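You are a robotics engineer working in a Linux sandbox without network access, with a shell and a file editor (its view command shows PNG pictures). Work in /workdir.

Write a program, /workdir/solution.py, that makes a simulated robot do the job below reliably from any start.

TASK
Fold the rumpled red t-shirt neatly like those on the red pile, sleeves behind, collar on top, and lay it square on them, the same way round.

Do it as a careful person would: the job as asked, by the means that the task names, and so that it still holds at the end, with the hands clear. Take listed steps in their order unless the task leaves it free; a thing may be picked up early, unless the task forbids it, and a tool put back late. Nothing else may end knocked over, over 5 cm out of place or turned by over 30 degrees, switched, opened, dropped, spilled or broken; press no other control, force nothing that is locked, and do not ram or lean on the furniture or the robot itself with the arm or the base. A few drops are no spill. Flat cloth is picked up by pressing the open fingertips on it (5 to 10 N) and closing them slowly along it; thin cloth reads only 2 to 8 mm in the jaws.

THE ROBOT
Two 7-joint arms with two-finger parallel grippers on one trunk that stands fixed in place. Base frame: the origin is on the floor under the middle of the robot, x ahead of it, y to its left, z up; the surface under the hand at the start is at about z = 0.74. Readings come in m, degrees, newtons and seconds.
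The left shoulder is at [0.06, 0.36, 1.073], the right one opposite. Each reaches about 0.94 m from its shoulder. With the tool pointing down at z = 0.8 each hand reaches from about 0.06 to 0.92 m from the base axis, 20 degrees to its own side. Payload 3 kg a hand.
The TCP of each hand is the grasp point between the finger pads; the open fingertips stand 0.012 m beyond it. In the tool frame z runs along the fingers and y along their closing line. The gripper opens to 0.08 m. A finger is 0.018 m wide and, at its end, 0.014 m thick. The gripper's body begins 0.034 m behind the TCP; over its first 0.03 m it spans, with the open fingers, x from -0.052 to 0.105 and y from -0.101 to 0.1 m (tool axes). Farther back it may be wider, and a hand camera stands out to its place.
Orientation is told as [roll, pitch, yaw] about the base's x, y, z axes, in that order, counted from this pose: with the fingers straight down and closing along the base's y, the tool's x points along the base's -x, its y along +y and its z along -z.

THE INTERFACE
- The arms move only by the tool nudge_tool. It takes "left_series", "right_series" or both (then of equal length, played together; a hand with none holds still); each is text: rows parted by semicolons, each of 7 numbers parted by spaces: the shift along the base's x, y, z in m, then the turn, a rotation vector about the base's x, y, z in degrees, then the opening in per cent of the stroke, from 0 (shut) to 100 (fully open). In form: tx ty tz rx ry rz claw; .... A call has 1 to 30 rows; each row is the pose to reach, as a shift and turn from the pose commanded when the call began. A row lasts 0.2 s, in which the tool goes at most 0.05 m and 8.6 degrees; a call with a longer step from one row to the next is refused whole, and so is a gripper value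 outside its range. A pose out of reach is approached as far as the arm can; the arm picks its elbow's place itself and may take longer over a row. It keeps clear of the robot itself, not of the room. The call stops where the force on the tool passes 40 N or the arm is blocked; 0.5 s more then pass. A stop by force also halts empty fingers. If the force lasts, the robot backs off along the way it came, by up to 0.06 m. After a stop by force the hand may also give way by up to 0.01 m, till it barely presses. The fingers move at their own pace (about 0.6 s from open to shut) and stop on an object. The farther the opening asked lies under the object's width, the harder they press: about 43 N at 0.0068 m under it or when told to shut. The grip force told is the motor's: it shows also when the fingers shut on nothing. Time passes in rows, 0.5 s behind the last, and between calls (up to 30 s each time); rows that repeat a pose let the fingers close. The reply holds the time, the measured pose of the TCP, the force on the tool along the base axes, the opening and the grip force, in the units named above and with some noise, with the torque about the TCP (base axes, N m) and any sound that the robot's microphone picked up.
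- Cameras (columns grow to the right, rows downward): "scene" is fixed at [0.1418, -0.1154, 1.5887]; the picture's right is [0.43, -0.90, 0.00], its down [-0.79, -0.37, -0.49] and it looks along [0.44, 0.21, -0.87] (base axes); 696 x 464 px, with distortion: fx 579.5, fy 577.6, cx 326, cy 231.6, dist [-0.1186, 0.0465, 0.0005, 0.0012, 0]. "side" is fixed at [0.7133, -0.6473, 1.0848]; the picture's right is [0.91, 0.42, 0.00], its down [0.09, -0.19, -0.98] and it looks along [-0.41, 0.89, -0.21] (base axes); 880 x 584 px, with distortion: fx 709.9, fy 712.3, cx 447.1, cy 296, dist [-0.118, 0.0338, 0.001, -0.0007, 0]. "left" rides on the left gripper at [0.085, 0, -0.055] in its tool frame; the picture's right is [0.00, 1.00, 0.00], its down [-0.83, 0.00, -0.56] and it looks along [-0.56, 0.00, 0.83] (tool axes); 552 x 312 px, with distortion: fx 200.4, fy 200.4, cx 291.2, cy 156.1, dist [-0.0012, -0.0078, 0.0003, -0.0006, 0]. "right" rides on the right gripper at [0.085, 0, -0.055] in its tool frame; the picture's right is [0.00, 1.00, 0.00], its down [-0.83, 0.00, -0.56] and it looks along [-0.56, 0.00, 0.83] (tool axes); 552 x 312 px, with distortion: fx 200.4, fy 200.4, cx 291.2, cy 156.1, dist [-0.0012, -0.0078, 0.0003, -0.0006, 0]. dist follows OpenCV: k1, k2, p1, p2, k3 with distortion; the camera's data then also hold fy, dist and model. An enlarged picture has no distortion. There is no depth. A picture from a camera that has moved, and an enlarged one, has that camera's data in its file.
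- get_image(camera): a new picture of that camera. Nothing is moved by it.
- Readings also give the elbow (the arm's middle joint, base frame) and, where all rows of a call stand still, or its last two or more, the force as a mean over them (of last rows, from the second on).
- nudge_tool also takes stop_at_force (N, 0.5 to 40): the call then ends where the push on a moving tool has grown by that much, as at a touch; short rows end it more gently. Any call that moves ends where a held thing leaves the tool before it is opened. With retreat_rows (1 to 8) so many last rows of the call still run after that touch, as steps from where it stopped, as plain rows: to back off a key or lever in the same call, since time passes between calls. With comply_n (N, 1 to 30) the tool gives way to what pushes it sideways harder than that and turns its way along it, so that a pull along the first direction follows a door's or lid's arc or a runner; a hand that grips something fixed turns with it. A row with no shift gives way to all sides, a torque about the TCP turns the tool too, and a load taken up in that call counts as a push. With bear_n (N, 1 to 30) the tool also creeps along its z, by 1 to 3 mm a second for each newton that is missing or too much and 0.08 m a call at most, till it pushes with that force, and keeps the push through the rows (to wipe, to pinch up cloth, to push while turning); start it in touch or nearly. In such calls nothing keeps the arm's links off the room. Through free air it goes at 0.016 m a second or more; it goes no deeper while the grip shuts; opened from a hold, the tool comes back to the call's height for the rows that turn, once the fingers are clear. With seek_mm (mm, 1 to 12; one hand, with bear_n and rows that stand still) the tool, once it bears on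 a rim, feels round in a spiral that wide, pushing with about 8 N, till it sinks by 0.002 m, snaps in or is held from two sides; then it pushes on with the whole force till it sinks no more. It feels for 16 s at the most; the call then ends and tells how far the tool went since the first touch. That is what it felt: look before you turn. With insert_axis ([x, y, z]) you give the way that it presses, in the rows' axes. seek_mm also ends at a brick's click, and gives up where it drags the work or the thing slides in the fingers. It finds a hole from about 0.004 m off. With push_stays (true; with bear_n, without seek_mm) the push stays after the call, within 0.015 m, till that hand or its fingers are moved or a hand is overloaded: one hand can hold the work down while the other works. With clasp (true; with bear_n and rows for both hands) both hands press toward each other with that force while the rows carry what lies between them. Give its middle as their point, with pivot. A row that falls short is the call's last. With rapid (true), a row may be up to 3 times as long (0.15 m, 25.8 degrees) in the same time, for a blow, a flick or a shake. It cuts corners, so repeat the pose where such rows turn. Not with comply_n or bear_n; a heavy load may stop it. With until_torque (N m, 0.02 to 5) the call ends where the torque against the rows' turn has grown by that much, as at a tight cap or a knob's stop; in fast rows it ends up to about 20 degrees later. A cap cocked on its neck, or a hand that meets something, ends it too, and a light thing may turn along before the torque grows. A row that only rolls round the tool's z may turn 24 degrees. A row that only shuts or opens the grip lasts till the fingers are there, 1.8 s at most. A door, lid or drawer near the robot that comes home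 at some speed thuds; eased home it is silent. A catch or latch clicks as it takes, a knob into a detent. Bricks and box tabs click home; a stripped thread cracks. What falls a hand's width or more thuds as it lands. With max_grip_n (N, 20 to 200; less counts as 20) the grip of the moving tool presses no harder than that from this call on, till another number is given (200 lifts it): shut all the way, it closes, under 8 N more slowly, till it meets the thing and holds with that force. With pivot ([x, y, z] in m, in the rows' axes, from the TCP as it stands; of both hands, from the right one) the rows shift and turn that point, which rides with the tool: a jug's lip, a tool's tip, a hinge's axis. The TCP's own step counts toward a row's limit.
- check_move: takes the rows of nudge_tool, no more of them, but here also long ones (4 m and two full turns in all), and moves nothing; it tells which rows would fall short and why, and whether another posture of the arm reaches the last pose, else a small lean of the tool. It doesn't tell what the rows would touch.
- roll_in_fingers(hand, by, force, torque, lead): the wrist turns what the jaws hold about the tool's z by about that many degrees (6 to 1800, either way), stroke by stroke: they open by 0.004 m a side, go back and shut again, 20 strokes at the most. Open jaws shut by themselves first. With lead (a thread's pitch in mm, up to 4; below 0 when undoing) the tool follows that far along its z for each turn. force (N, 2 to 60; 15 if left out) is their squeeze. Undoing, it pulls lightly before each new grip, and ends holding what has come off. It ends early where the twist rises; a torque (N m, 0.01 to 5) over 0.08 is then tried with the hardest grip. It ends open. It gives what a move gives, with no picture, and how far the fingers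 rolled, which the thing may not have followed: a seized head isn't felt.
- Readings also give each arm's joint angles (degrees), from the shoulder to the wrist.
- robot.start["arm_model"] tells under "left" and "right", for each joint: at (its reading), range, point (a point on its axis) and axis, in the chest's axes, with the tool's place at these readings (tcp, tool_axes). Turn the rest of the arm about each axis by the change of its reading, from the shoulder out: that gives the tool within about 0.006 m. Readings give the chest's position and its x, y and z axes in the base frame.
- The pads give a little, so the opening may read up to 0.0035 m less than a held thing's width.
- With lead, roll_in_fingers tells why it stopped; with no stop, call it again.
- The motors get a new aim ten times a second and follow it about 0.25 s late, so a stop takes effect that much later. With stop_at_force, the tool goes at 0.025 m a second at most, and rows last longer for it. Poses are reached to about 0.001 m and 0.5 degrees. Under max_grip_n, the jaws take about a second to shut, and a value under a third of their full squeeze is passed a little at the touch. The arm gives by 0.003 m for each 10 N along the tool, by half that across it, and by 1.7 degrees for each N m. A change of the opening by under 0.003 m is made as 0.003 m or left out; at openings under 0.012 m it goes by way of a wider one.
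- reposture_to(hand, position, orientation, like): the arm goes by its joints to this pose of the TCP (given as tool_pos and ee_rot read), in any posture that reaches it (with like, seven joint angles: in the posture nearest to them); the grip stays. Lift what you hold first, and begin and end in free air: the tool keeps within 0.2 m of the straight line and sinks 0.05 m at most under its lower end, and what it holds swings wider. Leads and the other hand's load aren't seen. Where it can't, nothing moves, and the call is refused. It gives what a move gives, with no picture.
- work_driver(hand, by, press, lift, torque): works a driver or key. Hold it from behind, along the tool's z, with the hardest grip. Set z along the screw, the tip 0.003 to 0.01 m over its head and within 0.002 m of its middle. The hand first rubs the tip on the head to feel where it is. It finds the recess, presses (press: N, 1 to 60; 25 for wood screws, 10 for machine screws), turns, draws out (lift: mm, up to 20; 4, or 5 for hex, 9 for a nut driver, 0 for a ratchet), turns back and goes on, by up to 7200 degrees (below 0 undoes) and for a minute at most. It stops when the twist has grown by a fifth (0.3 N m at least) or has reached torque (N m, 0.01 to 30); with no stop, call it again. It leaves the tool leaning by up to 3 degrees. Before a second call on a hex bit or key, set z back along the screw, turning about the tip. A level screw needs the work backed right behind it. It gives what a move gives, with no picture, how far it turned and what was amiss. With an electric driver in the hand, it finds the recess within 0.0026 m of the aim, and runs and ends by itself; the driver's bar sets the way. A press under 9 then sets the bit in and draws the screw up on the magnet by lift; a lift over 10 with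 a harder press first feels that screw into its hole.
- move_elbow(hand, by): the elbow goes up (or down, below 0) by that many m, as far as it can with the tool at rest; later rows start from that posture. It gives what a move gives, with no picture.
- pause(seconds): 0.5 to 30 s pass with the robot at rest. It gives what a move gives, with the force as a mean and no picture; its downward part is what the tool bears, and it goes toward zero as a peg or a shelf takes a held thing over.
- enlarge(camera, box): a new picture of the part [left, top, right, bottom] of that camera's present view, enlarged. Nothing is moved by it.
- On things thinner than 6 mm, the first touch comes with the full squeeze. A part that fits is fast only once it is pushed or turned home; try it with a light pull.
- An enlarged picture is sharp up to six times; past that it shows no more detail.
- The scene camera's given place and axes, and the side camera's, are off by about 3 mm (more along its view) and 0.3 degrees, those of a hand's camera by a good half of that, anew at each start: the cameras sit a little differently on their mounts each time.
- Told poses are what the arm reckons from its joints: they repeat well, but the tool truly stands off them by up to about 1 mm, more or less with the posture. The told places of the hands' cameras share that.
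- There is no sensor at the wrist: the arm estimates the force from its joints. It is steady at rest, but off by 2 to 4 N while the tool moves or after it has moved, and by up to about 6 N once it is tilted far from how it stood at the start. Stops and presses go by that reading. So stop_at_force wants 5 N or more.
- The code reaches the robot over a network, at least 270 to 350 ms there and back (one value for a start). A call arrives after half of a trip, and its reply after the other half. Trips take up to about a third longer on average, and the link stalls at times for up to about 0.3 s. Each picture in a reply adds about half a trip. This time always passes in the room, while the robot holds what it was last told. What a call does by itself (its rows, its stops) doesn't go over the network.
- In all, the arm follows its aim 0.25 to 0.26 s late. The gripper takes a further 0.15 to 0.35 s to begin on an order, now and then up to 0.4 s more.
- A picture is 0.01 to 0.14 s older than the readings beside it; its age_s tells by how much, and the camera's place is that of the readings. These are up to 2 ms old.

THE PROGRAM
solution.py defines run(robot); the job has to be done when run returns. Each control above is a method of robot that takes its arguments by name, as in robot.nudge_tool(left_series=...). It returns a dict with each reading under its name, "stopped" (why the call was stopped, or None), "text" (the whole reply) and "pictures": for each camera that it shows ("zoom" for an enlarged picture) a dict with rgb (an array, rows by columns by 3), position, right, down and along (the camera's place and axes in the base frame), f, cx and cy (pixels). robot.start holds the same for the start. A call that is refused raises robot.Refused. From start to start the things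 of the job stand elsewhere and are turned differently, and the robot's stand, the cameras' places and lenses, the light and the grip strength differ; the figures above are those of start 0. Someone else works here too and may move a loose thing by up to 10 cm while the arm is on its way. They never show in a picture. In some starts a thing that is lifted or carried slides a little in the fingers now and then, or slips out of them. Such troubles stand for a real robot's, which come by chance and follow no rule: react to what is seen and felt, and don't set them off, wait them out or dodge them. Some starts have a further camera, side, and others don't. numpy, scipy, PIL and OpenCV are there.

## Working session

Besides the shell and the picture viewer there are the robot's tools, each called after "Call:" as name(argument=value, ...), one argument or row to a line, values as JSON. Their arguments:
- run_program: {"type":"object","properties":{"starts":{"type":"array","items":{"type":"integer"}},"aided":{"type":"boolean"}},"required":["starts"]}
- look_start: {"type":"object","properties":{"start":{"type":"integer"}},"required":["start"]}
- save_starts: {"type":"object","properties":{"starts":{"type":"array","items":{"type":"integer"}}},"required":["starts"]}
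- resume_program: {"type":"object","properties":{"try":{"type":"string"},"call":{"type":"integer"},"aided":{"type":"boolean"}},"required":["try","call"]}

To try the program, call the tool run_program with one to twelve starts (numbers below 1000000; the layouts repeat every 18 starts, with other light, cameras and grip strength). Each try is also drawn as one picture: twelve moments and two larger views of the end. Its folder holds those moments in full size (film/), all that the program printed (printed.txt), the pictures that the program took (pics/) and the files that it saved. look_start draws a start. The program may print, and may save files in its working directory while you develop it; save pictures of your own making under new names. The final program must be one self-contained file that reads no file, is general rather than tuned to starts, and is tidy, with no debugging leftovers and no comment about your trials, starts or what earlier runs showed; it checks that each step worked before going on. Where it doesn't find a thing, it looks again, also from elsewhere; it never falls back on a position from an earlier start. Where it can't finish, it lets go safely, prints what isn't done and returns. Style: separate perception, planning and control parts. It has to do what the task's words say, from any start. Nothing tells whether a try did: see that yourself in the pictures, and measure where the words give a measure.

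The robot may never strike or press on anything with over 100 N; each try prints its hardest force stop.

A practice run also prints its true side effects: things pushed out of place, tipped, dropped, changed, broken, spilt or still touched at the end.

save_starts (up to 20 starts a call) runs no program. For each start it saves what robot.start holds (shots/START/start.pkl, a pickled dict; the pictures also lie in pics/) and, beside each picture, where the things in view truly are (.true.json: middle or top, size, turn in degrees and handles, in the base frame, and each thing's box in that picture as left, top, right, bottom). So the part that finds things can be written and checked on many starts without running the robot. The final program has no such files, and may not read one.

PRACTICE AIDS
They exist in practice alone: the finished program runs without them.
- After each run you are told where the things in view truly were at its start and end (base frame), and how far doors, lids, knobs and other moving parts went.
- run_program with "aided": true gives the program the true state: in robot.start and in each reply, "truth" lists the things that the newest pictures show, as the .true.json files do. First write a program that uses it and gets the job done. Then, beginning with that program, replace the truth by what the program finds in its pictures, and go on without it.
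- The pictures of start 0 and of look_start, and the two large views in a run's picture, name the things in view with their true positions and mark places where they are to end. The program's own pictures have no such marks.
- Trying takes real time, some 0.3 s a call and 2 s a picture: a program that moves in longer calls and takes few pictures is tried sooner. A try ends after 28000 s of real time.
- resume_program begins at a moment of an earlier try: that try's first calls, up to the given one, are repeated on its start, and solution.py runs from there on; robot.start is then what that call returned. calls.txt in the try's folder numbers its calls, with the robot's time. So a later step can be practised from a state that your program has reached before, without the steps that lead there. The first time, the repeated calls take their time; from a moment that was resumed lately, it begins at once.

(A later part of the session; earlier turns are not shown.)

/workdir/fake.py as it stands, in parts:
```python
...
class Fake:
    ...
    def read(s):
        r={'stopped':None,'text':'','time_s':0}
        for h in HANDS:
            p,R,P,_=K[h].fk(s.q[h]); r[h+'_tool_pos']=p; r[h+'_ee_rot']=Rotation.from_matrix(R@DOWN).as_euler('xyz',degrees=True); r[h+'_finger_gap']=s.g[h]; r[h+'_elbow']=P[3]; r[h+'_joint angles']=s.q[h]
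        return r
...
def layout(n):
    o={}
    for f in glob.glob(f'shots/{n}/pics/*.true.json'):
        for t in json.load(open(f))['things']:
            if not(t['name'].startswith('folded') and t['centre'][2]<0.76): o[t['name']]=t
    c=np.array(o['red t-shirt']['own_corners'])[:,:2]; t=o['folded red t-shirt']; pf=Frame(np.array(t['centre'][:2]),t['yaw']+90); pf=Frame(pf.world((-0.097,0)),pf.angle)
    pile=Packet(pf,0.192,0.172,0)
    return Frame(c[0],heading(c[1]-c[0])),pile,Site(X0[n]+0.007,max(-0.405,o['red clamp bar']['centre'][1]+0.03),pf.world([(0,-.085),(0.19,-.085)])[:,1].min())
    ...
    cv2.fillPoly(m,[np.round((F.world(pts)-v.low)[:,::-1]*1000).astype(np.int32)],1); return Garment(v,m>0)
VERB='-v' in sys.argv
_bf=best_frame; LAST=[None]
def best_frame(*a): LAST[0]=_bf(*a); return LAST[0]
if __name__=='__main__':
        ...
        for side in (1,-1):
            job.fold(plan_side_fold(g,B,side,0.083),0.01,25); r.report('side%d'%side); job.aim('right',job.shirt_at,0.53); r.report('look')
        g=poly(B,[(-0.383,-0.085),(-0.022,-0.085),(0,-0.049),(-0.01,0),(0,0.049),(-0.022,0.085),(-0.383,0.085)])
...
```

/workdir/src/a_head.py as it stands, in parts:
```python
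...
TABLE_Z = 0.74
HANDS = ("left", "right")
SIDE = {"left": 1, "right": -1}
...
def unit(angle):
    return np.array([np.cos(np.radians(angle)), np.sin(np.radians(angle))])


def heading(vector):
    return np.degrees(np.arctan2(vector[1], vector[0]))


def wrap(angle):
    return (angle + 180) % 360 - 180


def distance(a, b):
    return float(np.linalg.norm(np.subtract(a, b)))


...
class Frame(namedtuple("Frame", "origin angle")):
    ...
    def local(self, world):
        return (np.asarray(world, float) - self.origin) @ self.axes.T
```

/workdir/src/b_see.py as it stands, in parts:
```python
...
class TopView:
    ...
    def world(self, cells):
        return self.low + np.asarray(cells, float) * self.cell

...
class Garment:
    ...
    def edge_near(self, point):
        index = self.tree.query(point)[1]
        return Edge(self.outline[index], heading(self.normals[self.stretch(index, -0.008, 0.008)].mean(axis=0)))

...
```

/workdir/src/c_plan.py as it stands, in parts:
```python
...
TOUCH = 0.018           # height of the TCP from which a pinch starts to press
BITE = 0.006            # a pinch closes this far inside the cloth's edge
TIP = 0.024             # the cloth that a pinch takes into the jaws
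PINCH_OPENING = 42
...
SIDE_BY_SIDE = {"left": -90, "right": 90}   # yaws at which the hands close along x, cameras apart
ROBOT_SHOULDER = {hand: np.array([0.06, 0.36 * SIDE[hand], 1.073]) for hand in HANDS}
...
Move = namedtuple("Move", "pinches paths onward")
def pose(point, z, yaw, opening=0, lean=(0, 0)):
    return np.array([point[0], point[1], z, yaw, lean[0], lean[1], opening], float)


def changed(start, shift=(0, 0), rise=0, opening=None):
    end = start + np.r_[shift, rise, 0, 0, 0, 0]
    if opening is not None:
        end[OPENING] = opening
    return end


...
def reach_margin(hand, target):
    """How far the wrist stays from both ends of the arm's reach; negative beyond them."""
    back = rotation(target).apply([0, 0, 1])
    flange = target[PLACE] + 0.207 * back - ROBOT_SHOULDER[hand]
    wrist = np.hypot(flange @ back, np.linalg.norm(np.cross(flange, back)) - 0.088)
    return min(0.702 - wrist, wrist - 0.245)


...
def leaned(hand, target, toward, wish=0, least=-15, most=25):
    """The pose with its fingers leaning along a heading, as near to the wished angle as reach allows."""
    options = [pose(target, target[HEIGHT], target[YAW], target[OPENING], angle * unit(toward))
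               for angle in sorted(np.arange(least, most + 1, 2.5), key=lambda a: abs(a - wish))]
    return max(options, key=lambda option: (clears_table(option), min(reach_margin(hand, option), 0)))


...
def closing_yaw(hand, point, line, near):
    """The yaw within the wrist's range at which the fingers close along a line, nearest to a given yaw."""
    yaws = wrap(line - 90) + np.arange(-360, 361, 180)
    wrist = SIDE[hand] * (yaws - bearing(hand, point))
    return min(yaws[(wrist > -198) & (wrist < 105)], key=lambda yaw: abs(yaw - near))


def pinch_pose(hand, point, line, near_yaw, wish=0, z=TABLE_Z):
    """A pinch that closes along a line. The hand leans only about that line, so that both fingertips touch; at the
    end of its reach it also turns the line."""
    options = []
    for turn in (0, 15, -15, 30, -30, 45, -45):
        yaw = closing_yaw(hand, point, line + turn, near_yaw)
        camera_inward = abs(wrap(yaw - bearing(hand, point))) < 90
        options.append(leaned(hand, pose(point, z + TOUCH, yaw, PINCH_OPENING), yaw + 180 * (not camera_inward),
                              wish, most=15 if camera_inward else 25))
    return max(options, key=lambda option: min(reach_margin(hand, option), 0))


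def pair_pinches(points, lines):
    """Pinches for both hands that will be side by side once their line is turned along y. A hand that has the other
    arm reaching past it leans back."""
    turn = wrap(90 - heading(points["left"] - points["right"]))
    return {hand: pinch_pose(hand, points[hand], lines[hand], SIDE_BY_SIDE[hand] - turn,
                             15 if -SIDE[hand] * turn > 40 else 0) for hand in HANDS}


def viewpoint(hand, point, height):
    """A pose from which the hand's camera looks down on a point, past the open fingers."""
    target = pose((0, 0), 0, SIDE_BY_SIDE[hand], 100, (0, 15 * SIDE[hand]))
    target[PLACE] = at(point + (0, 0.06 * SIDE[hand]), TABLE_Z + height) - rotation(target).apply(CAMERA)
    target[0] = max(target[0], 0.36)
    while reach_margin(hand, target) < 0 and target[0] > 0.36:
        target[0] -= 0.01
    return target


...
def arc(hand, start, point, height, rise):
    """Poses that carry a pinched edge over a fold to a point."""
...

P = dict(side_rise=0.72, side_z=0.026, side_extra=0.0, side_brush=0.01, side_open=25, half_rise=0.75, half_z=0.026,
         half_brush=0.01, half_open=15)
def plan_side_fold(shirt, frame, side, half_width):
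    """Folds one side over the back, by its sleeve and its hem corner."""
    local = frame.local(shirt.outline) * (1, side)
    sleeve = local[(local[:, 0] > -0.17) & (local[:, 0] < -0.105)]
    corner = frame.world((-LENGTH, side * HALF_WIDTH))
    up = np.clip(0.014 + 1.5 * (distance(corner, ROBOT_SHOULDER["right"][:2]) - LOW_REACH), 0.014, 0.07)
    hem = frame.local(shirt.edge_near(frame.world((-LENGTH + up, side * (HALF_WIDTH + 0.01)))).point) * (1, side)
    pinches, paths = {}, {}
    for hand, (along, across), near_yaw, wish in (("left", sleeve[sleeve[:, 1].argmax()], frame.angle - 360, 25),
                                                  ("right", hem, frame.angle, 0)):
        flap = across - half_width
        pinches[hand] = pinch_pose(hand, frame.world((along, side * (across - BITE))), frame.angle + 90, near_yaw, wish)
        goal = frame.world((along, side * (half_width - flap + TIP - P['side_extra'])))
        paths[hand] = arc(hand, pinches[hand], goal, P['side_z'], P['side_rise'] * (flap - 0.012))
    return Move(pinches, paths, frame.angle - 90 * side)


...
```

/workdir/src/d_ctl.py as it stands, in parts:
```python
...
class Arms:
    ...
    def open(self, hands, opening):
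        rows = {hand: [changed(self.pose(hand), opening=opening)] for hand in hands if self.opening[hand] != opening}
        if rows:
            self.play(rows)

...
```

View /workdir/view/a.png

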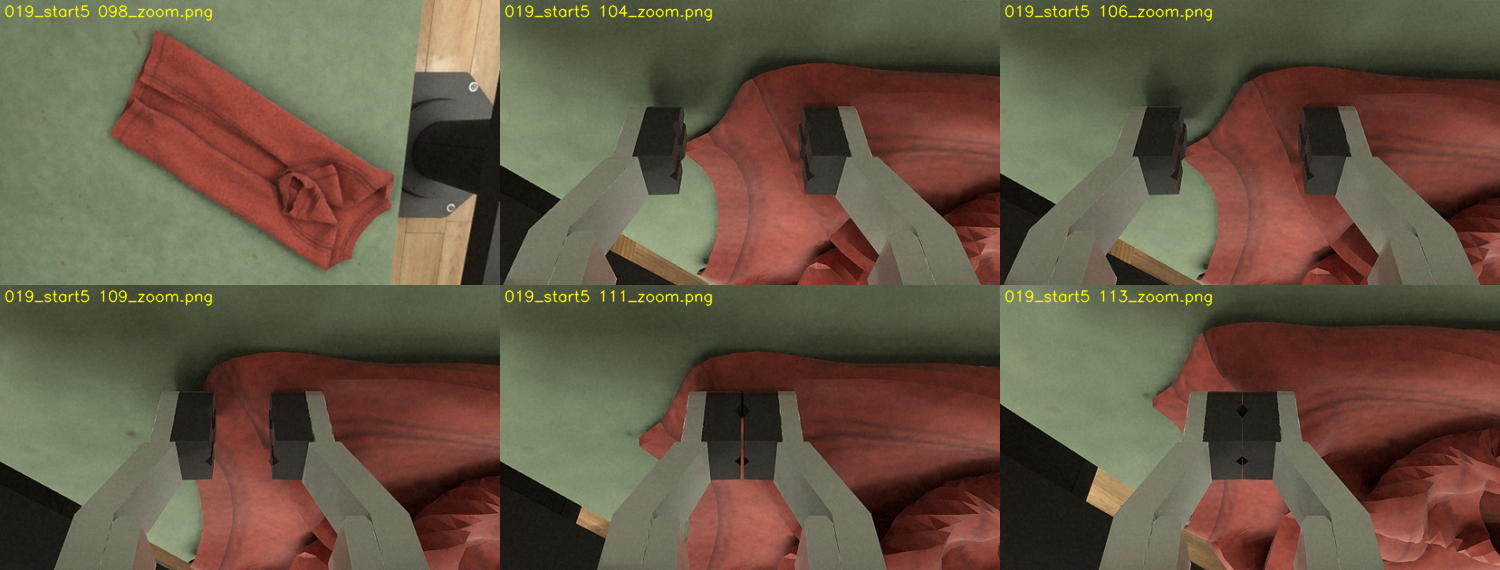

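```bash
cd /workdir && cat kin.py && cat > /tmp/r.py <<'E'
import sys; sys.argv=['x']
src=open('/workdir/fake.py').read().split("if __name__")[0]; exec(src)
for n in range(18):
    F,pile,site=layout(n); f=pile.frame
    d=lambda h,p:distance(f.world(p),ROBOT_SHOULDER[h][:2])
    print(n,'pile',f.world((0.097,0)).round(2),'%4.0f'%wrap(f.angle),'R far %.3f near %.3f | L far %.3f near %.3f'%(d('right',(0.19,-0.08)),d('right',(0.01,-0.08)),d('left',(0.19,0.08)),d('left',(0.01,0.08))),'ymax %.2f'%f.world([(0,.08),(0.19,.08)])[:,1].max(),np.round(site,2))
E
python3 /tmp/r.py
```

```text
import numpy as np,pickle,re,glob
from scipy.spatial.transform import Rotation
exec(open('/workdir/src/a_head.py').read()); exec(open('/workdir/src/b_see.py').read()); exec(open('/workdir/src/c_plan.py').read())
ST=pickle.load(open('/workdir/shots/0/start.pkl','rb'))
DOWN=np.diag([-1.,1,-1])
class Kin:
    def __init__(s,hand):
        m=ST['arm_model'][hand]; s.at=np.array(m['at']); s.rng=np.array(m['range']); s.P=np.array(m['point'])+ST['chest position']; s.A=np.array(m['axis'])
        s.tcp=np.array(m['tcp'])+ST['chest position']; s.R=np.array(m['tool_axes']).T
    def fk(s,q):
        R=np.eye(3); t=np.zeros(3); P=[];A=[]
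        rs=Rotation.from_rotvec(s.A*np.radians(q-s.at)[:,None]).as_matrix()
        for p,a,r in zip(s.P,s.A,rs):
            P.append(R@p+t);A.append(R@a)
            t=t+R@(p-r@p); R=R@r
        return R@s.tcp+t,R@s.R,np.array(P),np.array(A)
    def jac(s,q):
        p,R,P,A=s.fk(q); return p,R,np.vstack([np.cross(A,p-P).T,A.T])
    def step(s,q,target,W=np.ones(7),lam=1e-4,n=3,wr=1.0):
        Rt=rotation(target).as_matrix()@DOWN
        for _ in range(n):
            p,R,J=s.jac(q); e=np.r_[target[:3]-p,Rotation.from_matrix(Rt@R.T).as_rotvec()*wr]; J=J*np.r_[1,1,1,wr,wr,wr][:,None]
            q=q+np.degrees(W*(J.T@np.linalg.solve((J*W)@J.T+lam*np.eye(6),e)))
        return q
K={h:Kin(h) for h in HANDS}
def parse(d):
    out={'left':[],'right':[]}; tag=None
    for l in open(d+'/log.txt'):
        if l.startswith('['): tag=l.split()[0]; stop='stopped' in l
        elif re.match(r'    [lr] ',l):
            a=l[6:].split('|'); h='left' if l[4]=='l' else 'right'
            out[h].append((tag,stop,np.r_[[float(x) for x in a[0].split()],[float(x) for x in a[1].split()],0],np.array([float(x) for x in a[5].split()[1:]])))
    return out
def chain(h,q,n=7):
    p,R,P,A=K[h].fk(q); top=P[6]-0.107*R[:,2]
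    pts=[P[1],P[3],P[4],top,p-0.06*R[:,2]]
    return np.vstack([np.linspace(a,b,k) for a,b,k in zip(pts,pts[1:],(8,12,4,7))]),P
def gap(ql,qr):
    a,_=chain('left',ql); b,_=chain('right',qr); D=np.linalg.norm(a[:,None]-b[None],axis=2); i,j=np.unravel_index(D.argmin(),D.shape)
    nm=lambda i:'UUUUUUUUFFFFFFFFFFFFWWWWHHHHHHH'[i]
    return D.min(),nm(i)+nm(j)
def planar(h,t,q3=0):
    d=t[:2]-[0.06,0.36*SIDE[h]]; sg=1
    q=np.array([-heading(d)*(1 if h=='left' else -1),20,q3,110,0,50,0.]); 
    p,R,_,_=K[h].fk(q)
    y=heading((R@DOWN)@[1,0,0]); q[6]+=(t[3]-y)*np.sign(K[h].A[6][2])
    W=np.ones(7);W[2]=0
    return K[h].step(q,t,W=W,lam=1e-3,n=25)
0 pile [0.61 0.27]    2 R far 0.847 near 0.715 | L far 0.636 near 0.456 ymax 0.35 [ 0.31 -0.4   0.18]
1 pile [0.58 0.38]   18 R far 0.944 near 0.792 | L far 0.602 near 0.424 ymax 0.49 [ 0.31 -0.4   0.27]
2 pile [0.61 0.28]  -24 R far 0.802 near 0.746 | L far 0.667 near 0.502 ymax 0.40 [ 0.31 -0.4   0.17]
3 pile [0.42 0.39]   -1 R far 0.802 near 0.720 | L far 0.463 near 0.291 ymax 0.47 [ 0.26 -0.4   0.3 ]
4 pile [0.51 0.34]  -37 R far 0.749 near 0.763 | L far 0.570 near 0.436 ymax 0.46 [ 0.26 -0.37  0.22]
5 pile [0.49 0.35]  -22 R far 0.776 near 0.744 | L far 0.546 near 0.391 ymax 0.46 [ 0.31 -0.4   0.24]
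6 pile [0.55 0.35]   31 R far 0.925 near 0.755 | L far 0.543 near 0.379 ymax 0.47 [ 0.26 -0.4   0.23]
7 pile [0.78 0.4 ]   16 R far 1.087 near 0.926 | L far 0.796 near 0.618 ymax 0.50 [ 0.46 -0.4   0.29]
8 pile [0.47 0.28]   11 R far 0.778 near 0.645 | L far 0.483 near 0.307 ymax 0.38 [ 0.26 -0.4   0.18]
9 pile [0.65 0.43]   30 R far 1.048 near 0.877 | L far 0.660 near 0.487 ymax 0.55 [ 0.36 -0.32  0.31]
10 pile [0.5  0.39]   -6 R far 0.843 near 0.763 | L far 0.547 near 0.379 ymax 0.48 [ 0.36 -0.4   0.3 ]
11 pile [0.49 0.36]  -11 R far 0.804 near 0.737 | L far 0.539 near 0.372 ymax 0.46 [ 0.26 -0.4   0.26]
12 pile [0.46 0.42]   -5 R far 0.849 near 0.775 | L far 0.516 near 0.353 ymax 0.51 [ 0.26 -0.37  0.33]
13 pile [0.57 0.38]   27 R far 0.951 near 0.787 | L far 0.571 near 0.397 ymax 0.50 [ 0.31 -0.4   0.27]
14 pile [0.46 0.34]    7 R far 0.804 near 0.688 | L far 0.485 near 0.306 ymax 0.43 [ 0.31 -0.4   0.24]
15 pile [0.41 0.3 ]   -9 R far 0.714 near 0.649 | L far 0.454 near 0.279 ymax 0.40 [ 0.26 -0.4   0.21]
16 pile [0.46 0.21]   11 R far 0.723 near 0.583 | L far 0.481 near 0.313 ymax 0.31 [ 0.31 -0.4   0.11]
17 pile [0.52 0.3 ]  -20 R far 0.760 near 0.709 | L far 0.574 near 0.407 ymax 0.41 [ 0.36 -0.4   0.19]
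```

```bash
cd /workdir && python3 - <<'E'
import re
p='src/c_plan.py'; s=open(p).read()
a=s.index('def pinch_pose'); b=s.index('def viewpoint')
s=s[:a]+'''def pinch_pose(hand, point, line, near_yaw, wish=0, z=TABLE_Z):
    """A pinch that closes along a line. The hand leans only about that line, so that both fingertips touch: a
    positive lean lowers its camera. At the end of its reach it also turns the line."""
    options = []
    for turn in (0, 15, -15, 30, -30, 45, -45):
        yaw = closing_yaw(hand, point, line + turn, near_yaw)
        options.append(leaned(hand, pose(point, z + TOUCH, yaw, PINCH_OPENING), yaw, wish, least=-25, most=15))
    return max(options, key=lambda option: min(reach_margin(hand, option), 0))


def pair_pinches(points, lines, z=TABLE_Z):
    """Pinches for both hands that will be side by side once their line is turned along y. Hands that are close
    together lean apart, and one that has the other arm reaching past it leans back."""
    turn = wrap(90 - heading(points["left"] - points["right"]))
    apart = 10 if distance(*points.values()) < 0.2 else 0
    return {hand: pinch_pose(hand, points[hand], lines[hand], SIDE_BY_SIDE[hand] - turn,
                             15 if -SIDE[hand] * turn > 40 else apart, z) for hand in HANDS}


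'''+s[b:]
s=s.replace('''for hand, (along, across), near_yaw, wish in (("left", sleeve[sleeve[:, 1].argmax()], frame.angle - 360, 25),
                                                  ("right", hem, frame.angle, 0)):''','''for hand, (along, across), near_yaw, wish in (("left", sleeve[sleeve[:, 1].argmax()], frame.angle + P['lyaw'], P['lwish']),
                                                  ("right", hem, frame.angle + P['ryaw'], 0)):''')
s=s.replace("P = dict(side_rise","P = dict(lyaw=-360, lwish=-25, ryaw=0, half_width=0.098, corner_in=0.009, side_rise")
a=s.index('    pinches, paths = {}, {}\n    for hand in HANDS:\n        side = -SIDE[hand]')
s=s[:a]+'''    points = {}
    for hand in HANDS:
        side = -SIDE[hand]
        corner = frame.world((-0.02, side * max(np.max(side * top) - P['corner_in'], 0.07)))
        points[hand] = strip.edge_near(corner).point - BITE * unit(frame.angle)
    pinches, paths = pair_pinches(points, dict.fromkeys(HANDS, frame.angle)), {}
    for hand, point in points.items():
        along, across = frame.local(point)
        drawn = changed(pinches[hand], draw * unit(frame.angle), 0.004, 0)
        goal = frame.world((draw - 2 * length - along - BITE + TIP, across))
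        paths[hand] = [drawn] + arc(hand, drawn, goal, P['half_z'], P['half_rise'] * (length - 0.03))
    return Move(pinches, paths, frame.angle + 180)

'''
open(p,'w').write(s)
s=open('fake.py').read()
s=s.replace("plan_side_fold(g,B,side,0.083)","plan_side_fold(g,B,side,0.098)")
s=s.replace("VERB='-v' in sys.argv","VERB='-v' in sys.argv\nfor a in sys.argv[1:]:\n    if '=' in a: P[a.split('=')[0]]=float(a.split('=')[1])")
open('fake.py','w').write(s)
E
python3 fake.py -v 0 6 7 9 | grep -v look; echo; python3 fake.py -v lyaw=-180 lwish=15 0 6 7 9 | grep side
```

```text
0 [ 0.31 -0.4   0.18] lay1 [ 0.36 -0.06] 20
   pass1   gap 0.210 HH ey 0.37 ty 0.43 err 0.000 lim 24 r4 low 0.052
   lay2 [0.36 0.02] 150
   pass2   gap 0.220 HH ey 0.37 ty 0.43 err 0.000 lim 12 r4 low 0.024
   side1   gap 0.205 HF ey 0.38 ty 0.43 err 0.000 lim 20 l6 low 0.027
   side-1  gap 0.235 HF ey 0.37 ty 0.43 err 0.000 lim 17 l6 low 0.027
   half    gap 0.177 HH ey 0.37 ty 0.43 err 0.000 lim 14 r4 low 0.033
6 [ 0.26 -0.4   0.23] lay1 [ 0.315 -0.025] 20
   pass1   gap 0.224 HH ey 0.37 ty 0.43 err 0.000 lim 23 r4 low 0.052
   lay2 [0.31  0.055] 150
   pass2   gap 0.220 HH ey 0.37 ty 0.43 err 0.000 lim 11 r4 low 0.024
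   side1   gap 0.210 HF ey 0.39 ty 0.43 err 0.000 lim 12 l6 low 0.027
   side-1  gap 0.245 HF ey 0.37 ty 0.43 err 0.000 lim 10 l6 low 0.027
   half    gap 0.177 HH ey 0.38 ty 0.43 err 0.000 lim 13 r4 low 0.033
7 [ 0.46 -0.4   0.29] lay1 [ 0.415 -0.05 ] 20
  !pass1   gap 0.215 HH ey 0.37 ty 0.43 err 0.000 lim 27 l2 low 0.011
   lay2 [0.475 0.02 ] 150
   pass2   gap 0.218 HH ey 0.37 ty 0.43 err 0.000 lim 28 r4 low 0.024
   side1   gap 0.205 WF ey 0.38 ty 0.43 err 0.000 lim 29 l6 low 0.027
  !side-1  gap 0.144 HF ey 0.37 ty 0.43 err 0.000 lim 15 l7 low 0.027
   half    gap 0.167 HH ey 0.37 ty 0.43 err 0.000 lim 27 r4 low 0.033
9 [ 0.36 -0.32  0.31] lay1 [ 0.41 -0.03] 20
   pass1   gap 0.223 HH ey 0.37 ty 0.43 err 0.000 lim 27 l2 low 0.024
   lay2 [0.41 0.11] 150
   pass2   gap 0.218 HH ey 0.37 ty 0.43 err 0.000 lim 28 l4 low 0.024
   side1   gap 0.224 HF ey 0.39 ty 0.43 err 0.000 lim 16 l6 low 0.027
   side-1  gap 0.195 HF ey 0.37 ty 0.44 err 0.000 lim 8 l7 low 0.027
   half    gap 0.177 HH ey 0.37 ty 0.43 err 0.000 lim 29 l4 low 0.033

   side1   gap 0.185 WF ey 0.38 ty 0.43 err 0.000 lim 34 l4 low 0.024
   side-1  gap 0.203 WF ey 0.37 ty 0.43 err 0.000 lim 33 l6 low 0.024
   side1   gap 0.189 WF ey 0.38 ty 0.43 err 0.000 lim 29 l6 low 0.024
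   side-1  gap 0.219 WF ey 0.37 ty 0.43 err 0.000 lim 26 l6 low 0.024
  !side1   gap 0.173 WF ey 0.38 ty 0.43 err 0.000 lim 34 l4 low 0.024
  !side-1  gap 0.122 HF ey 0.37 ty 0.43 err 0.000 lim 25 r2 low 0.024
   side1   gap 0.204 HF ey 0.38 ty 0.43 err 0.000 lim 32 l6 low 0.024
  !side-1  gap 0.179 HF ey 0.37 ty 0.43 err 0.000 lim 25 r2 low 0.024
```

```bash
cd /workdir && python3 - <<'E'
s=open('fake.py').read()
s=s.replace("    if '=' in a: P[a.split('=')[0]]=float(a.split('=')[1])","    if '=' in a: (globals() if a[0].isupper() else P)[a.split('=')[0]]=float(a.split('=')[1])")
open('fake.py','w').write(s)
E
(python3 fake.py FOLDING_ANGLE=135 > /tmp/a135.txt &  python3 fake.py FOLDING_ANGLE=125 > /tmp/a125.txt; wait); for f in /tmp/a135.txt /tmp/a125.txt; do grep -v lay1 $f | awk '/lay2/{printf "\n%d %s", n++, $0; next}{printf " %s",$0}' | tr -s ' '; echo; done;  python3 fake.py -v FOLDING_ANGLE=135 0 7 9 16| grep -v look
```

```text
0 lay2 [0.4 0.04] 135.0 !side-1 gap 0.106 WF ey 0.37 ty 0.43 err 0.000 lim 34 l4 low 0.027 !look gap 0.106 WF ey 0.37 ty 0.43 err 0.000 lim 34 l4 low 0.125
1 lay2 [0.4 0.13] 135.0 !side-1 gap 0.117 WF ey 0.37 ty 0.43 err 0.000 lim 33 r2 low 0.027 !look gap 0.117 WF ey 0.37 ty 0.43 err 0.000 lim 34 l4 low 0.125
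2 lay2 [0.4 0.035] 135.0 !side-1 gap 0.252 HF ey 0.37 ty 0.43 err 0.000 lim 0 l7 low 0.027
3 lay2 [0.355 0.155] 135.0 !side-1 gap 0.122 WF ey 0.37 ty 0.43 err 0.000 lim 34 l4 low 0.027 !look gap 0.122 WF ey 0.37 ty 0.43 err 0.000 lim 34 l4 low 0.125
4 lay2 [0.355 0.075] 135.0 !side-1 gap 0.112 WF ey 0.37 ty 0.43 err 0.000 lim 34 l4 low 0.027 !look gap 0.112 WF ey 0.37 ty 0.43 err 0.000 lim 34 l4 low 0.125
5 lay2 [0.4 0.1] 135.0 !side-1 gap 0.113 WF ey 0.37 ty 0.43 err 0.000 lim 34 l4 low 0.027 !look gap 0.113 WF ey 0.37 ty 0.43 err 0.000 lim 34 l4 low 0.125
6 lay2 [0.355 0.085] 135.0 !side-1 gap 0.114 WF ey 0.37 ty 0.43 err 0.000 lim 34 l4 low 0.027 !look gap 0.114 WF ey 0.37 ty 0.43 err 0.000 lim 34 l4 low 0.125 !pass1 gap 0.215 HH ey 0.37 ty 0.43 err 0.000 lim 27 l2 low 0.011
7 lay2 [0.5 0.11] 135.0 !side-1 gap 0.067 WW ey 0.37 ty 0.43 err 0.000 lim 25 r2 low 0.030 !look gap 0.067 WW ey 0.37 ty 0.43 err 0.000 lim 34 l4 low 0.128
8 lay2 [0.355 0.04 ] 135.0 !side-1 gap 0.254 HF ey 0.37 ty 0.43 err 0.000 lim 4 l7 low 0.027
9 lay2 [0.45 0.165] 135.0 !side-1 gap 0.075 WW ey 0.37 ty 0.43 err 0.000 lim 25 r2 low 0.027 !look gap 0.075 WW ey 0.37 ty 0.43 err 0.000 lim 34 l4 low 0.125
10 lay2 [0.45 0.155] 135.0 !side-1 gap 0.079 WW ey 0.37 ty 0.43 err 0.000 lim 26 r2 low 0.027 !look gap 0.079 WW ey 0.37 ty 0.43 err 0.000 lim 34 l4 low 0.125
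11 lay2 [0.355 0.12 ] 135.0 !side-1 gap 0.118 WF ey 0.37 ty 0.43 err 0.000 lim 34 l4 low 0.027 !look gap 0.118 WF ey 0.37 ty 0.43 err 0.000 lim 34 l4 low 0.125
12 lay2 [0.355 0.16 ] 135.0 !side-1 gap 0.123 WF ey 0.37 ty 0.43 err 0.000 lim 34 l4 low 0.027 !look gap 0.123 WF ey 0.37 ty 0.43 err 0.000 lim 34 l4 low 0.125
13 lay2 [0.4 0.125] 135.0 !side-1 gap 0.116 WF ey 0.37 ty 0.43 err 0.000 lim 34 r2 low 0.027 !look gap 0.116 WF ey 0.37 ty 0.43 err 0.000 lim 34 l4 low 0.125
14 lay2 [0.4 0.1] 135.0 !side-1 gap 0.113 WF ey 0.37 ty 0.43 err 0.000 lim 34 l4 low 0.027 !look gap 0.113 WF ey 0.37 ty 0.43 err 0.000 lim 34 l4 low 0.125
15 lay2 [0.355 0.065] 135.0 !side-1 gap 0.111 WF ey 0.37 ty 0.43 err 0.000 lim 34 l4 low 0.027 !look gap 0.111 WF ey 0.37 ty 0.43 err 0.000 lim 34 l4 low 0.125
16 lay2 [0.4 0.005] 135.0 !side-1 gap 0.248 HF ey 0.37 ty 0.43 err 0.000 lim 4 l7 low 0.027
17 lay2 [0.45 0.05] 135.0 !side-1 gap 0.093 WF ey 0.37 ty 0.43 err 0.000 lim 30 r2 low 0.027 !look gap 0.093 WF ey 0.37 ty 0.43 err 0.000 lim 34 l4 low 0.125

0 lay2 [0.44 0.07] 125.0 !side-1 gap 0.119 WF ey 0.37 ty 0.43 err 0.000 lim 34 l4 low 0.027 !look gap 0.119 WF ey 0.37 ty 0.43 err 0.000 lim 34 l4 low 0.125
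1 lay2 [0.44 0.16] 125.0 !side-1 gap 0.130 WF ey 0.37 ty 0.43 err 0.000 lim 34 l4 low 0.027 !look gap 0.130 WF ey 0.37 ty 0.43 err 0.000 lim 34 l4 low 0.125
2 lay2 [0.44 0.06] 125.0 !side-1 gap 0.118 WF ey 0.37 ty 0.43 err 0.000 lim 34 l4 low 0.027 !look gap 0.118 WF ey 0.37 ty 0.43 err 0.000 lim 34 l4 low 0.125
3 lay2 [0.39 0.185] 125.0 !side1 gap 0.257 HH ey 0.38 ty 0.43 err 0.000 lim 3 l6 low 0.027 !half gap 0.182 FH ey 0.37 ty 0.43 err 0.000 lim 28 r4 low 0.024
4 lay2 [0.39 0.105] 125.0 !side-1 gap 0.125 WF ey 0.37 ty 0.43 err 0.000 lim 34 l4 low 0.027 !look gap 0.125 WF ey 0.37 ty 0.43 err 0.000 lim 34 l4 low 0.125
5 lay2 [0.44 0.13] 125.0 !side-1 gap 0.126 WF ey 0.37 ty 0.43 err 0.000 lim 34 l4 low 0.027 !look gap 0.126 WF ey 0.37 ty 0.43 err 0.000 lim 34 l4 low 0.125
6 lay2 [0.39 0.12] 125.0 !side-1 gap 0.127 WF ey 0.37 ty 0.43 err 0.000 lim 34 l4 low 0.027 !look gap 0.127 WF ey 0.37 ty 0.43 err 0.000 lim 34 l4 low 0.125 !pass1 gap 0.215 HH ey 0.37 ty 0.43 err 0.000 lim 27 l2 low 0.011
7 lay2 [0.535 0.15 ] 125.0 !side1 gap 0.273 HF ey 0.37 ty 0.43 err 0.000 lim 5 l7 low 0.027 !look gap 0.283 HH ey 0.37 ty 0.43 err 0.000 lim 5 l7 low 0.125 !side-1 gap 0.109 WW ey 0.37 ty 0.43 err 0.000 lim 23 r2 low 0.027 !look gap 0.109 WW ey 0.37 ty 0.43 err 0.000 lim 34 l4 low 0.125
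8 lay2 [0.39 0.07] 125.0 !side-1 gap 0.121 WF ey 0.37 ty 0.43 err 0.000 lim 34 l4 low 0.027 !look gap 0.121 WF ey 0.37 ty 0.43 err 0.000 lim 34 l4 low 0.125
9 lay2 [0.49 0.19] 125.0 !pass2 gap 0.184 FW ey 0.37 ty 0.43 err 0.000 lim 34 l4 low 0.024 !look gap 0.184 FW ey 0.37 ty 0.43 err 0.000 lim 34 l4 low 0.146 !side-1 gap 0.075 WW ey 0.37 ty 0.43 err 0.000 lim 27 r2 low 0.027 !look gap 0.075 WW ey 0.37 ty 0.43 err 0.000 lim 34 l4 low 0.125
10 lay2 [0.49 0.185] 125.0 !pass2 gap 0.185 FW ey 0.37 ty 0.43 err 0.000 lim 34 l4 low 0.024 !look gap 0.185 FW ey 0.37 ty 0.43 err 0.000 lim 34 l4 low 0.146 !side-1 gap 0.083 WW ey 0.37 ty 0.43 err 0.000 lim 27 r2 low 0.027 !look gap 0.083 WW ey 0.37 ty 0.43 err 0.000 lim 34 l4 low 0.125
11 lay2 [0.39 0.15] 125.0 !side-1 gap 0.131 WF ey 0.37 ty 0.43 err 0.000 lim 34 l4 low 0.027 !look gap 0.131 WF ey 0.37 ty 0.43 err 0.000 lim 34 l4 low 0.125
12 lay2 [0.39 0.185] 125.0 !side1 gap 0.257 HH ey 0.38 ty 0.43 err 0.000 lim 3 l6 low 0.027 !half gap 0.182 FH ey 0.37 ty 0.43 err 0.000 lim 28 r4 low 0.024
13 lay2 [0.44 0.155] 125.0 !side-1 gap 0.129 WF ey 0.37 ty 0.43 err 0.000 lim 34 l4 low 0.027 !look gap 0.129 WF ey 0.37 ty 0.43 err 0.000 lim 34 l4 low 0.125
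14 lay2 [0.44 0.13] 125.0 !side-1 gap 0.126 WF ey 0.37 ty 0.43 err 0.000 lim 34 l4 low 0.027 !look gap 0.126 WF ey 0.37 ty 0.43 err 0.000 lim 34 l4 low 0.125
15 lay2 [0.39 0.095] 125.0 !side-1 gap 0.124 WF ey 0.37 ty 0.43 err 0.000 lim 34 l4 low 0.027 !look gap 0.124 WF ey 0.37 ty 0.43 err 0.000 lim 34 l4 low 0.125
16 lay2 [0.44 0.035] 125.0 !side-1 gap 0.114 WF ey 0.37 ty 0.43 err 0.000 lim 31 l2 low 0.027 !look gap 0.114 WF ey 0.37 ty 0.43 err 0.000 lim 34 l4 low 0.125
17 lay2 [0.49 0.08] 125.0 !side-1 gap 0.135 WF ey 0.37 ty 0.43 err 0.000 lim 29 r2 low 0.035 !look gap 0.135 WF ey 0.37 ty 0.43 err 0.000 lim 34 l4 low 0.133
0 [ 0.31 -0.4   0.18] lay1 [ 0.36 -0.06] 20
   pass1   gap 0.210 HH ey 0.37 ty 0.43 err 0.000 lim 24 r4 low 0.052
   lay2 [0.4  0.04] 135.0
   pass2   gap 0.217 HH ey 0.37 ty 0.43 err 0.000 lim 18 r4 low 0.024
   side1   gap 0.244 HF ey 0.38 ty 0.43 err 0.000 lim 20 l6 low 0.027
  !side-1  gap 0.106 WF ey 0.37 ty 0.43 err 0.000 lim 34 l4 low 0.027
   half    gap 0.172 HH ey 0.37 ty 0.43 err 0.000 lim 17 r4 low 0.024
7 [ 0.46 -0.4   0.29] lay1 [ 0.415 -0.05 ] 20
  !pass1   gap 0.215 HH ey 0.37 ty 0.43 err 0.000 lim 27 l2 low 0.011
   lay2 [0.5  0.11] 135.0
   pass2   gap 0.208 FW ey 0.37 ty 0.43 err 0.000 lim 34 l4 low 0.024
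   side1   gap 0.257 HF ey 0.38 ty 0.43 err 0.000 lim 20 l7 low 0.027
  !side-1  gap 0.067 WW ey 0.37 ty 0.43 err 0.000 lim 25 r2 low 0.030
   half    gap 0.171 HH ey 0.37 ty 0.43 err 0.000 lim 31 l2 low 0.024
9 [ 0.36 -0.32  0.31] lay1 [ 0.41 -0.03] 20
   pass1   gap 0.223 HH ey 0.37 ty 0.43 err 0.000 lim 27 l2 low 0.024
   lay2 [0.45  0.165] 135.0
   pass2   gap 0.204 FW ey 0.37 ty 0.43 err 0.000 lim 34 l4 low 0.024
   side1   gap 0.259 HF ey 0.38 ty 0.43 err 0.000 lim 14 l6 low 0.027
  !side-1  gap 0.075 WW ey 0.37 ty 0.43 err 0.000 lim 25 r2 low 0.027
   half    gap 0.172 HH ey 0.37 ty 0.43 err 0.000 lim 29 l2 low 0.024
16 [ 0.31 -0.4   0.11] lay1 [ 0.36 -0.13] 20
   pass1   gap 0.220 HH ey 0.37 ty 0.43 err 0.000 lim 29 r4 low 0.030
   lay2 [0.4   0.005] 135.0
   pass2   gap 0.219 HH ey 0.37 ty 0.43 err 0.000 lim 13 r4 low 0.024
   side1   gap 0.240 HF ey 0.38 ty 0.43 err 0.000 lim 23 l6 low 0.027
  !side-1  gap 0.248 HF ey 0.37 ty 0.43 err 0.000 lim 4 l7 low 0.027
   half    gap 0.172 HH ey 0.37 ty 0.43 err 0.000 lim 13 r4 low 0.024
```

```bash
cd /workdir && cat > fk.sh <<'E'
#!/bin/bash
python3 fake.py "$@" | grep -v lay1 | awk '/lay2/{printf "\n%d %s", n++, $0; next}{printf " %s",$0}' | tr -s ' ' | sed 's/ey 0.3[0-9] //g; s/ty 0.4[0-4] //g; s/err 0.000 //g; s/low 0.0[2-9][0-9]//g'
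E
chmod +x fk.sh; (./fk.sh FOLDING_ANGLE=135 lyaw=-180 lwish=15 > /tmp/a135.txt &  ./fk.sh FOLDING_ANGLE=128 lyaw=-180 lwish=15 > /tmp/a125.txt; wait); cat /tmp/a135.txt /tmp/a125.txt;  python3 fake.py -v FOLDING_ANGLE=135 lyaw=-180 lwish=15 0 7 9 16| grep -v look
```

```text
0 lay2 [0.4 0.04] 135.0
1 lay2 [0.4 0.13] 135.0
2 lay2 [0.4 0.035] 135.0
3 lay2 [0.355 0.155] 135.0
4 lay2 [0.355 0.075] 135.0
5 lay2 [0.4 0.1] 135.0
6 lay2 [0.355 0.085] 135.0 !pass1 gap 0.215 HH lim 27 l2 low 0.011
7 lay2 [0.5 0.11] 135.0
8 lay2 [0.355 0.04 ] 135.0
9 lay2 [0.45 0.165] 135.0
10 lay2 [0.45 0.155] 135.0
11 lay2 [0.355 0.12 ] 135.0
12 lay2 [0.355 0.16 ] 135.0
13 lay2 [0.4 0.125] 135.0
14 lay2 [0.4 0.1] 135.0
15 lay2 [0.355 0.065] 135.0
16 lay2 [0.4 0.005] 135.0
17 lay2 [0.45 0.05] 135.0
0 lay2 [0.425 0.065] 128.0
1 lay2 [0.425 0.155] 128.0
2 lay2 [0.425 0.055] 128.0
3 lay2 [0.38 0.18] 128.0
4 lay2 [0.38 0.1 ] 128.0
5 lay2 [0.425 0.12 ] 128.0
6 lay2 [0.38 0.11] 128.0 !pass1 gap 0.215 HH lim 27 l2 low 0.011
7 lay2 [0.52 0.145] 128.0
8 lay2 [0.38 0.065] 128.0
9 lay2 [0.475 0.18 ] 128.0
10 lay2 [0.475 0.18 ] 128.0
11 lay2 [0.38 0.14] 128.0
12 lay2 [0.38 0.18] 128.0
13 lay2 [0.425 0.145] 128.0
14 lay2 [0.425 0.125] 128.0
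15 lay2 [0.38 0.09] 128.0
16 lay2 [0.425 0.025] 128.0
17 lay2 [0.475 0.075] 128.00 [ 0.31 -0.4   0.18] lay1 [ 0.36 -0.06] 20
   pass1   gap 0.210 HH ey 0.37 ty 0.43 err 0.000 lim 24 r4 low 0.052
   lay2 [0.4  0.04] 135.0
   pass2   gap 0.217 HH ey 0.37 ty 0.43 err 0.000 lim 18 r4 low 0.024
   side1   gap 0.228 WF ey 0.38 ty 0.43 err 0.000 lim 34 l4 low 0.024
   side-1  gap 0.232 WF ey 0.37 ty 0.43 err 0.000 lim 34 l4 low 0.024
   half    gap 0.172 HH ey 0.37 ty 0.43 err 0.000 lim 17 r4 low 0.024
7 [ 0.46 -0.4   0.29] lay1 [ 0.415 -0.05 ] 20
  !pass1   gap 0.215 HH ey 0.37 ty 0.43 err 0.000 lim 27 l2 low 0.011
   lay2 [0.5  0.11] 135.0
   pass2   gap 0.208 FW ey 0.37 ty 0.43 err 0.000 lim 34 l4 low 0.024
   side1   gap 0.233 WF ey 0.38 ty 0.43 err 0.000 lim 34 l4 low 0.024
   side-1  gap 0.182 HW ey 0.37 ty 0.43 err 0.000 lim 25 r2 low 0.024
   half    gap 0.171 HH ey 0.37 ty 0.43 err 0.000 lim 31 l2 low 0.024
9 [ 0.36 -0.32  0.31] lay1 [ 0.41 -0.03] 20
   pass1   gap 0.223 HH ey 0.37 ty 0.43 err 0.000 lim 27 l2 low 0.024
   lay2 [0.45  0.165] 135.0
   pass2   gap 0.204 FW ey 0.37 ty 0.43 err 0.000 lim 34 l4 low 0.024
   side1   gap 0.249 HF ey 0.38 ty 0.43 err 0.000 lim 30 l6 low 0.024
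   side-1  gap 0.199 HW ey 0.37 ty 0.43 err 0.000 lim 25 r2 low 0.024
   half    gap 0.172 HH ey 0.37 ty 0.43 err 0.000 lim 29 l2 low 0.024
16 [ 0.31 -0.4   0.11] lay1 [ 0.36 -0.13] 20
   pass1   gap 0.220 HH ey 0.37 ty 0.43 err 0.000 lim 29 r4 low 0.030
   lay2 [0.4   0.005] 135.0
   pass2   gap 0.219 HH ey 0.37 ty 0.43 err 0.000 lim 13 r4 low 0.024
   side1   gap 0.219 WF ey 0.38 ty 0.43 err 0.000 lim 34 l4 low 0.024
   side-1  gap 0.225 WF ey 0.37 ty 0.43 err 0.000 lim 34 l4 low 0.024
   half    gap 0.172 HH ey 0.37 ty 0.43 err 0.000 lim 13 r4 low 0.024
```

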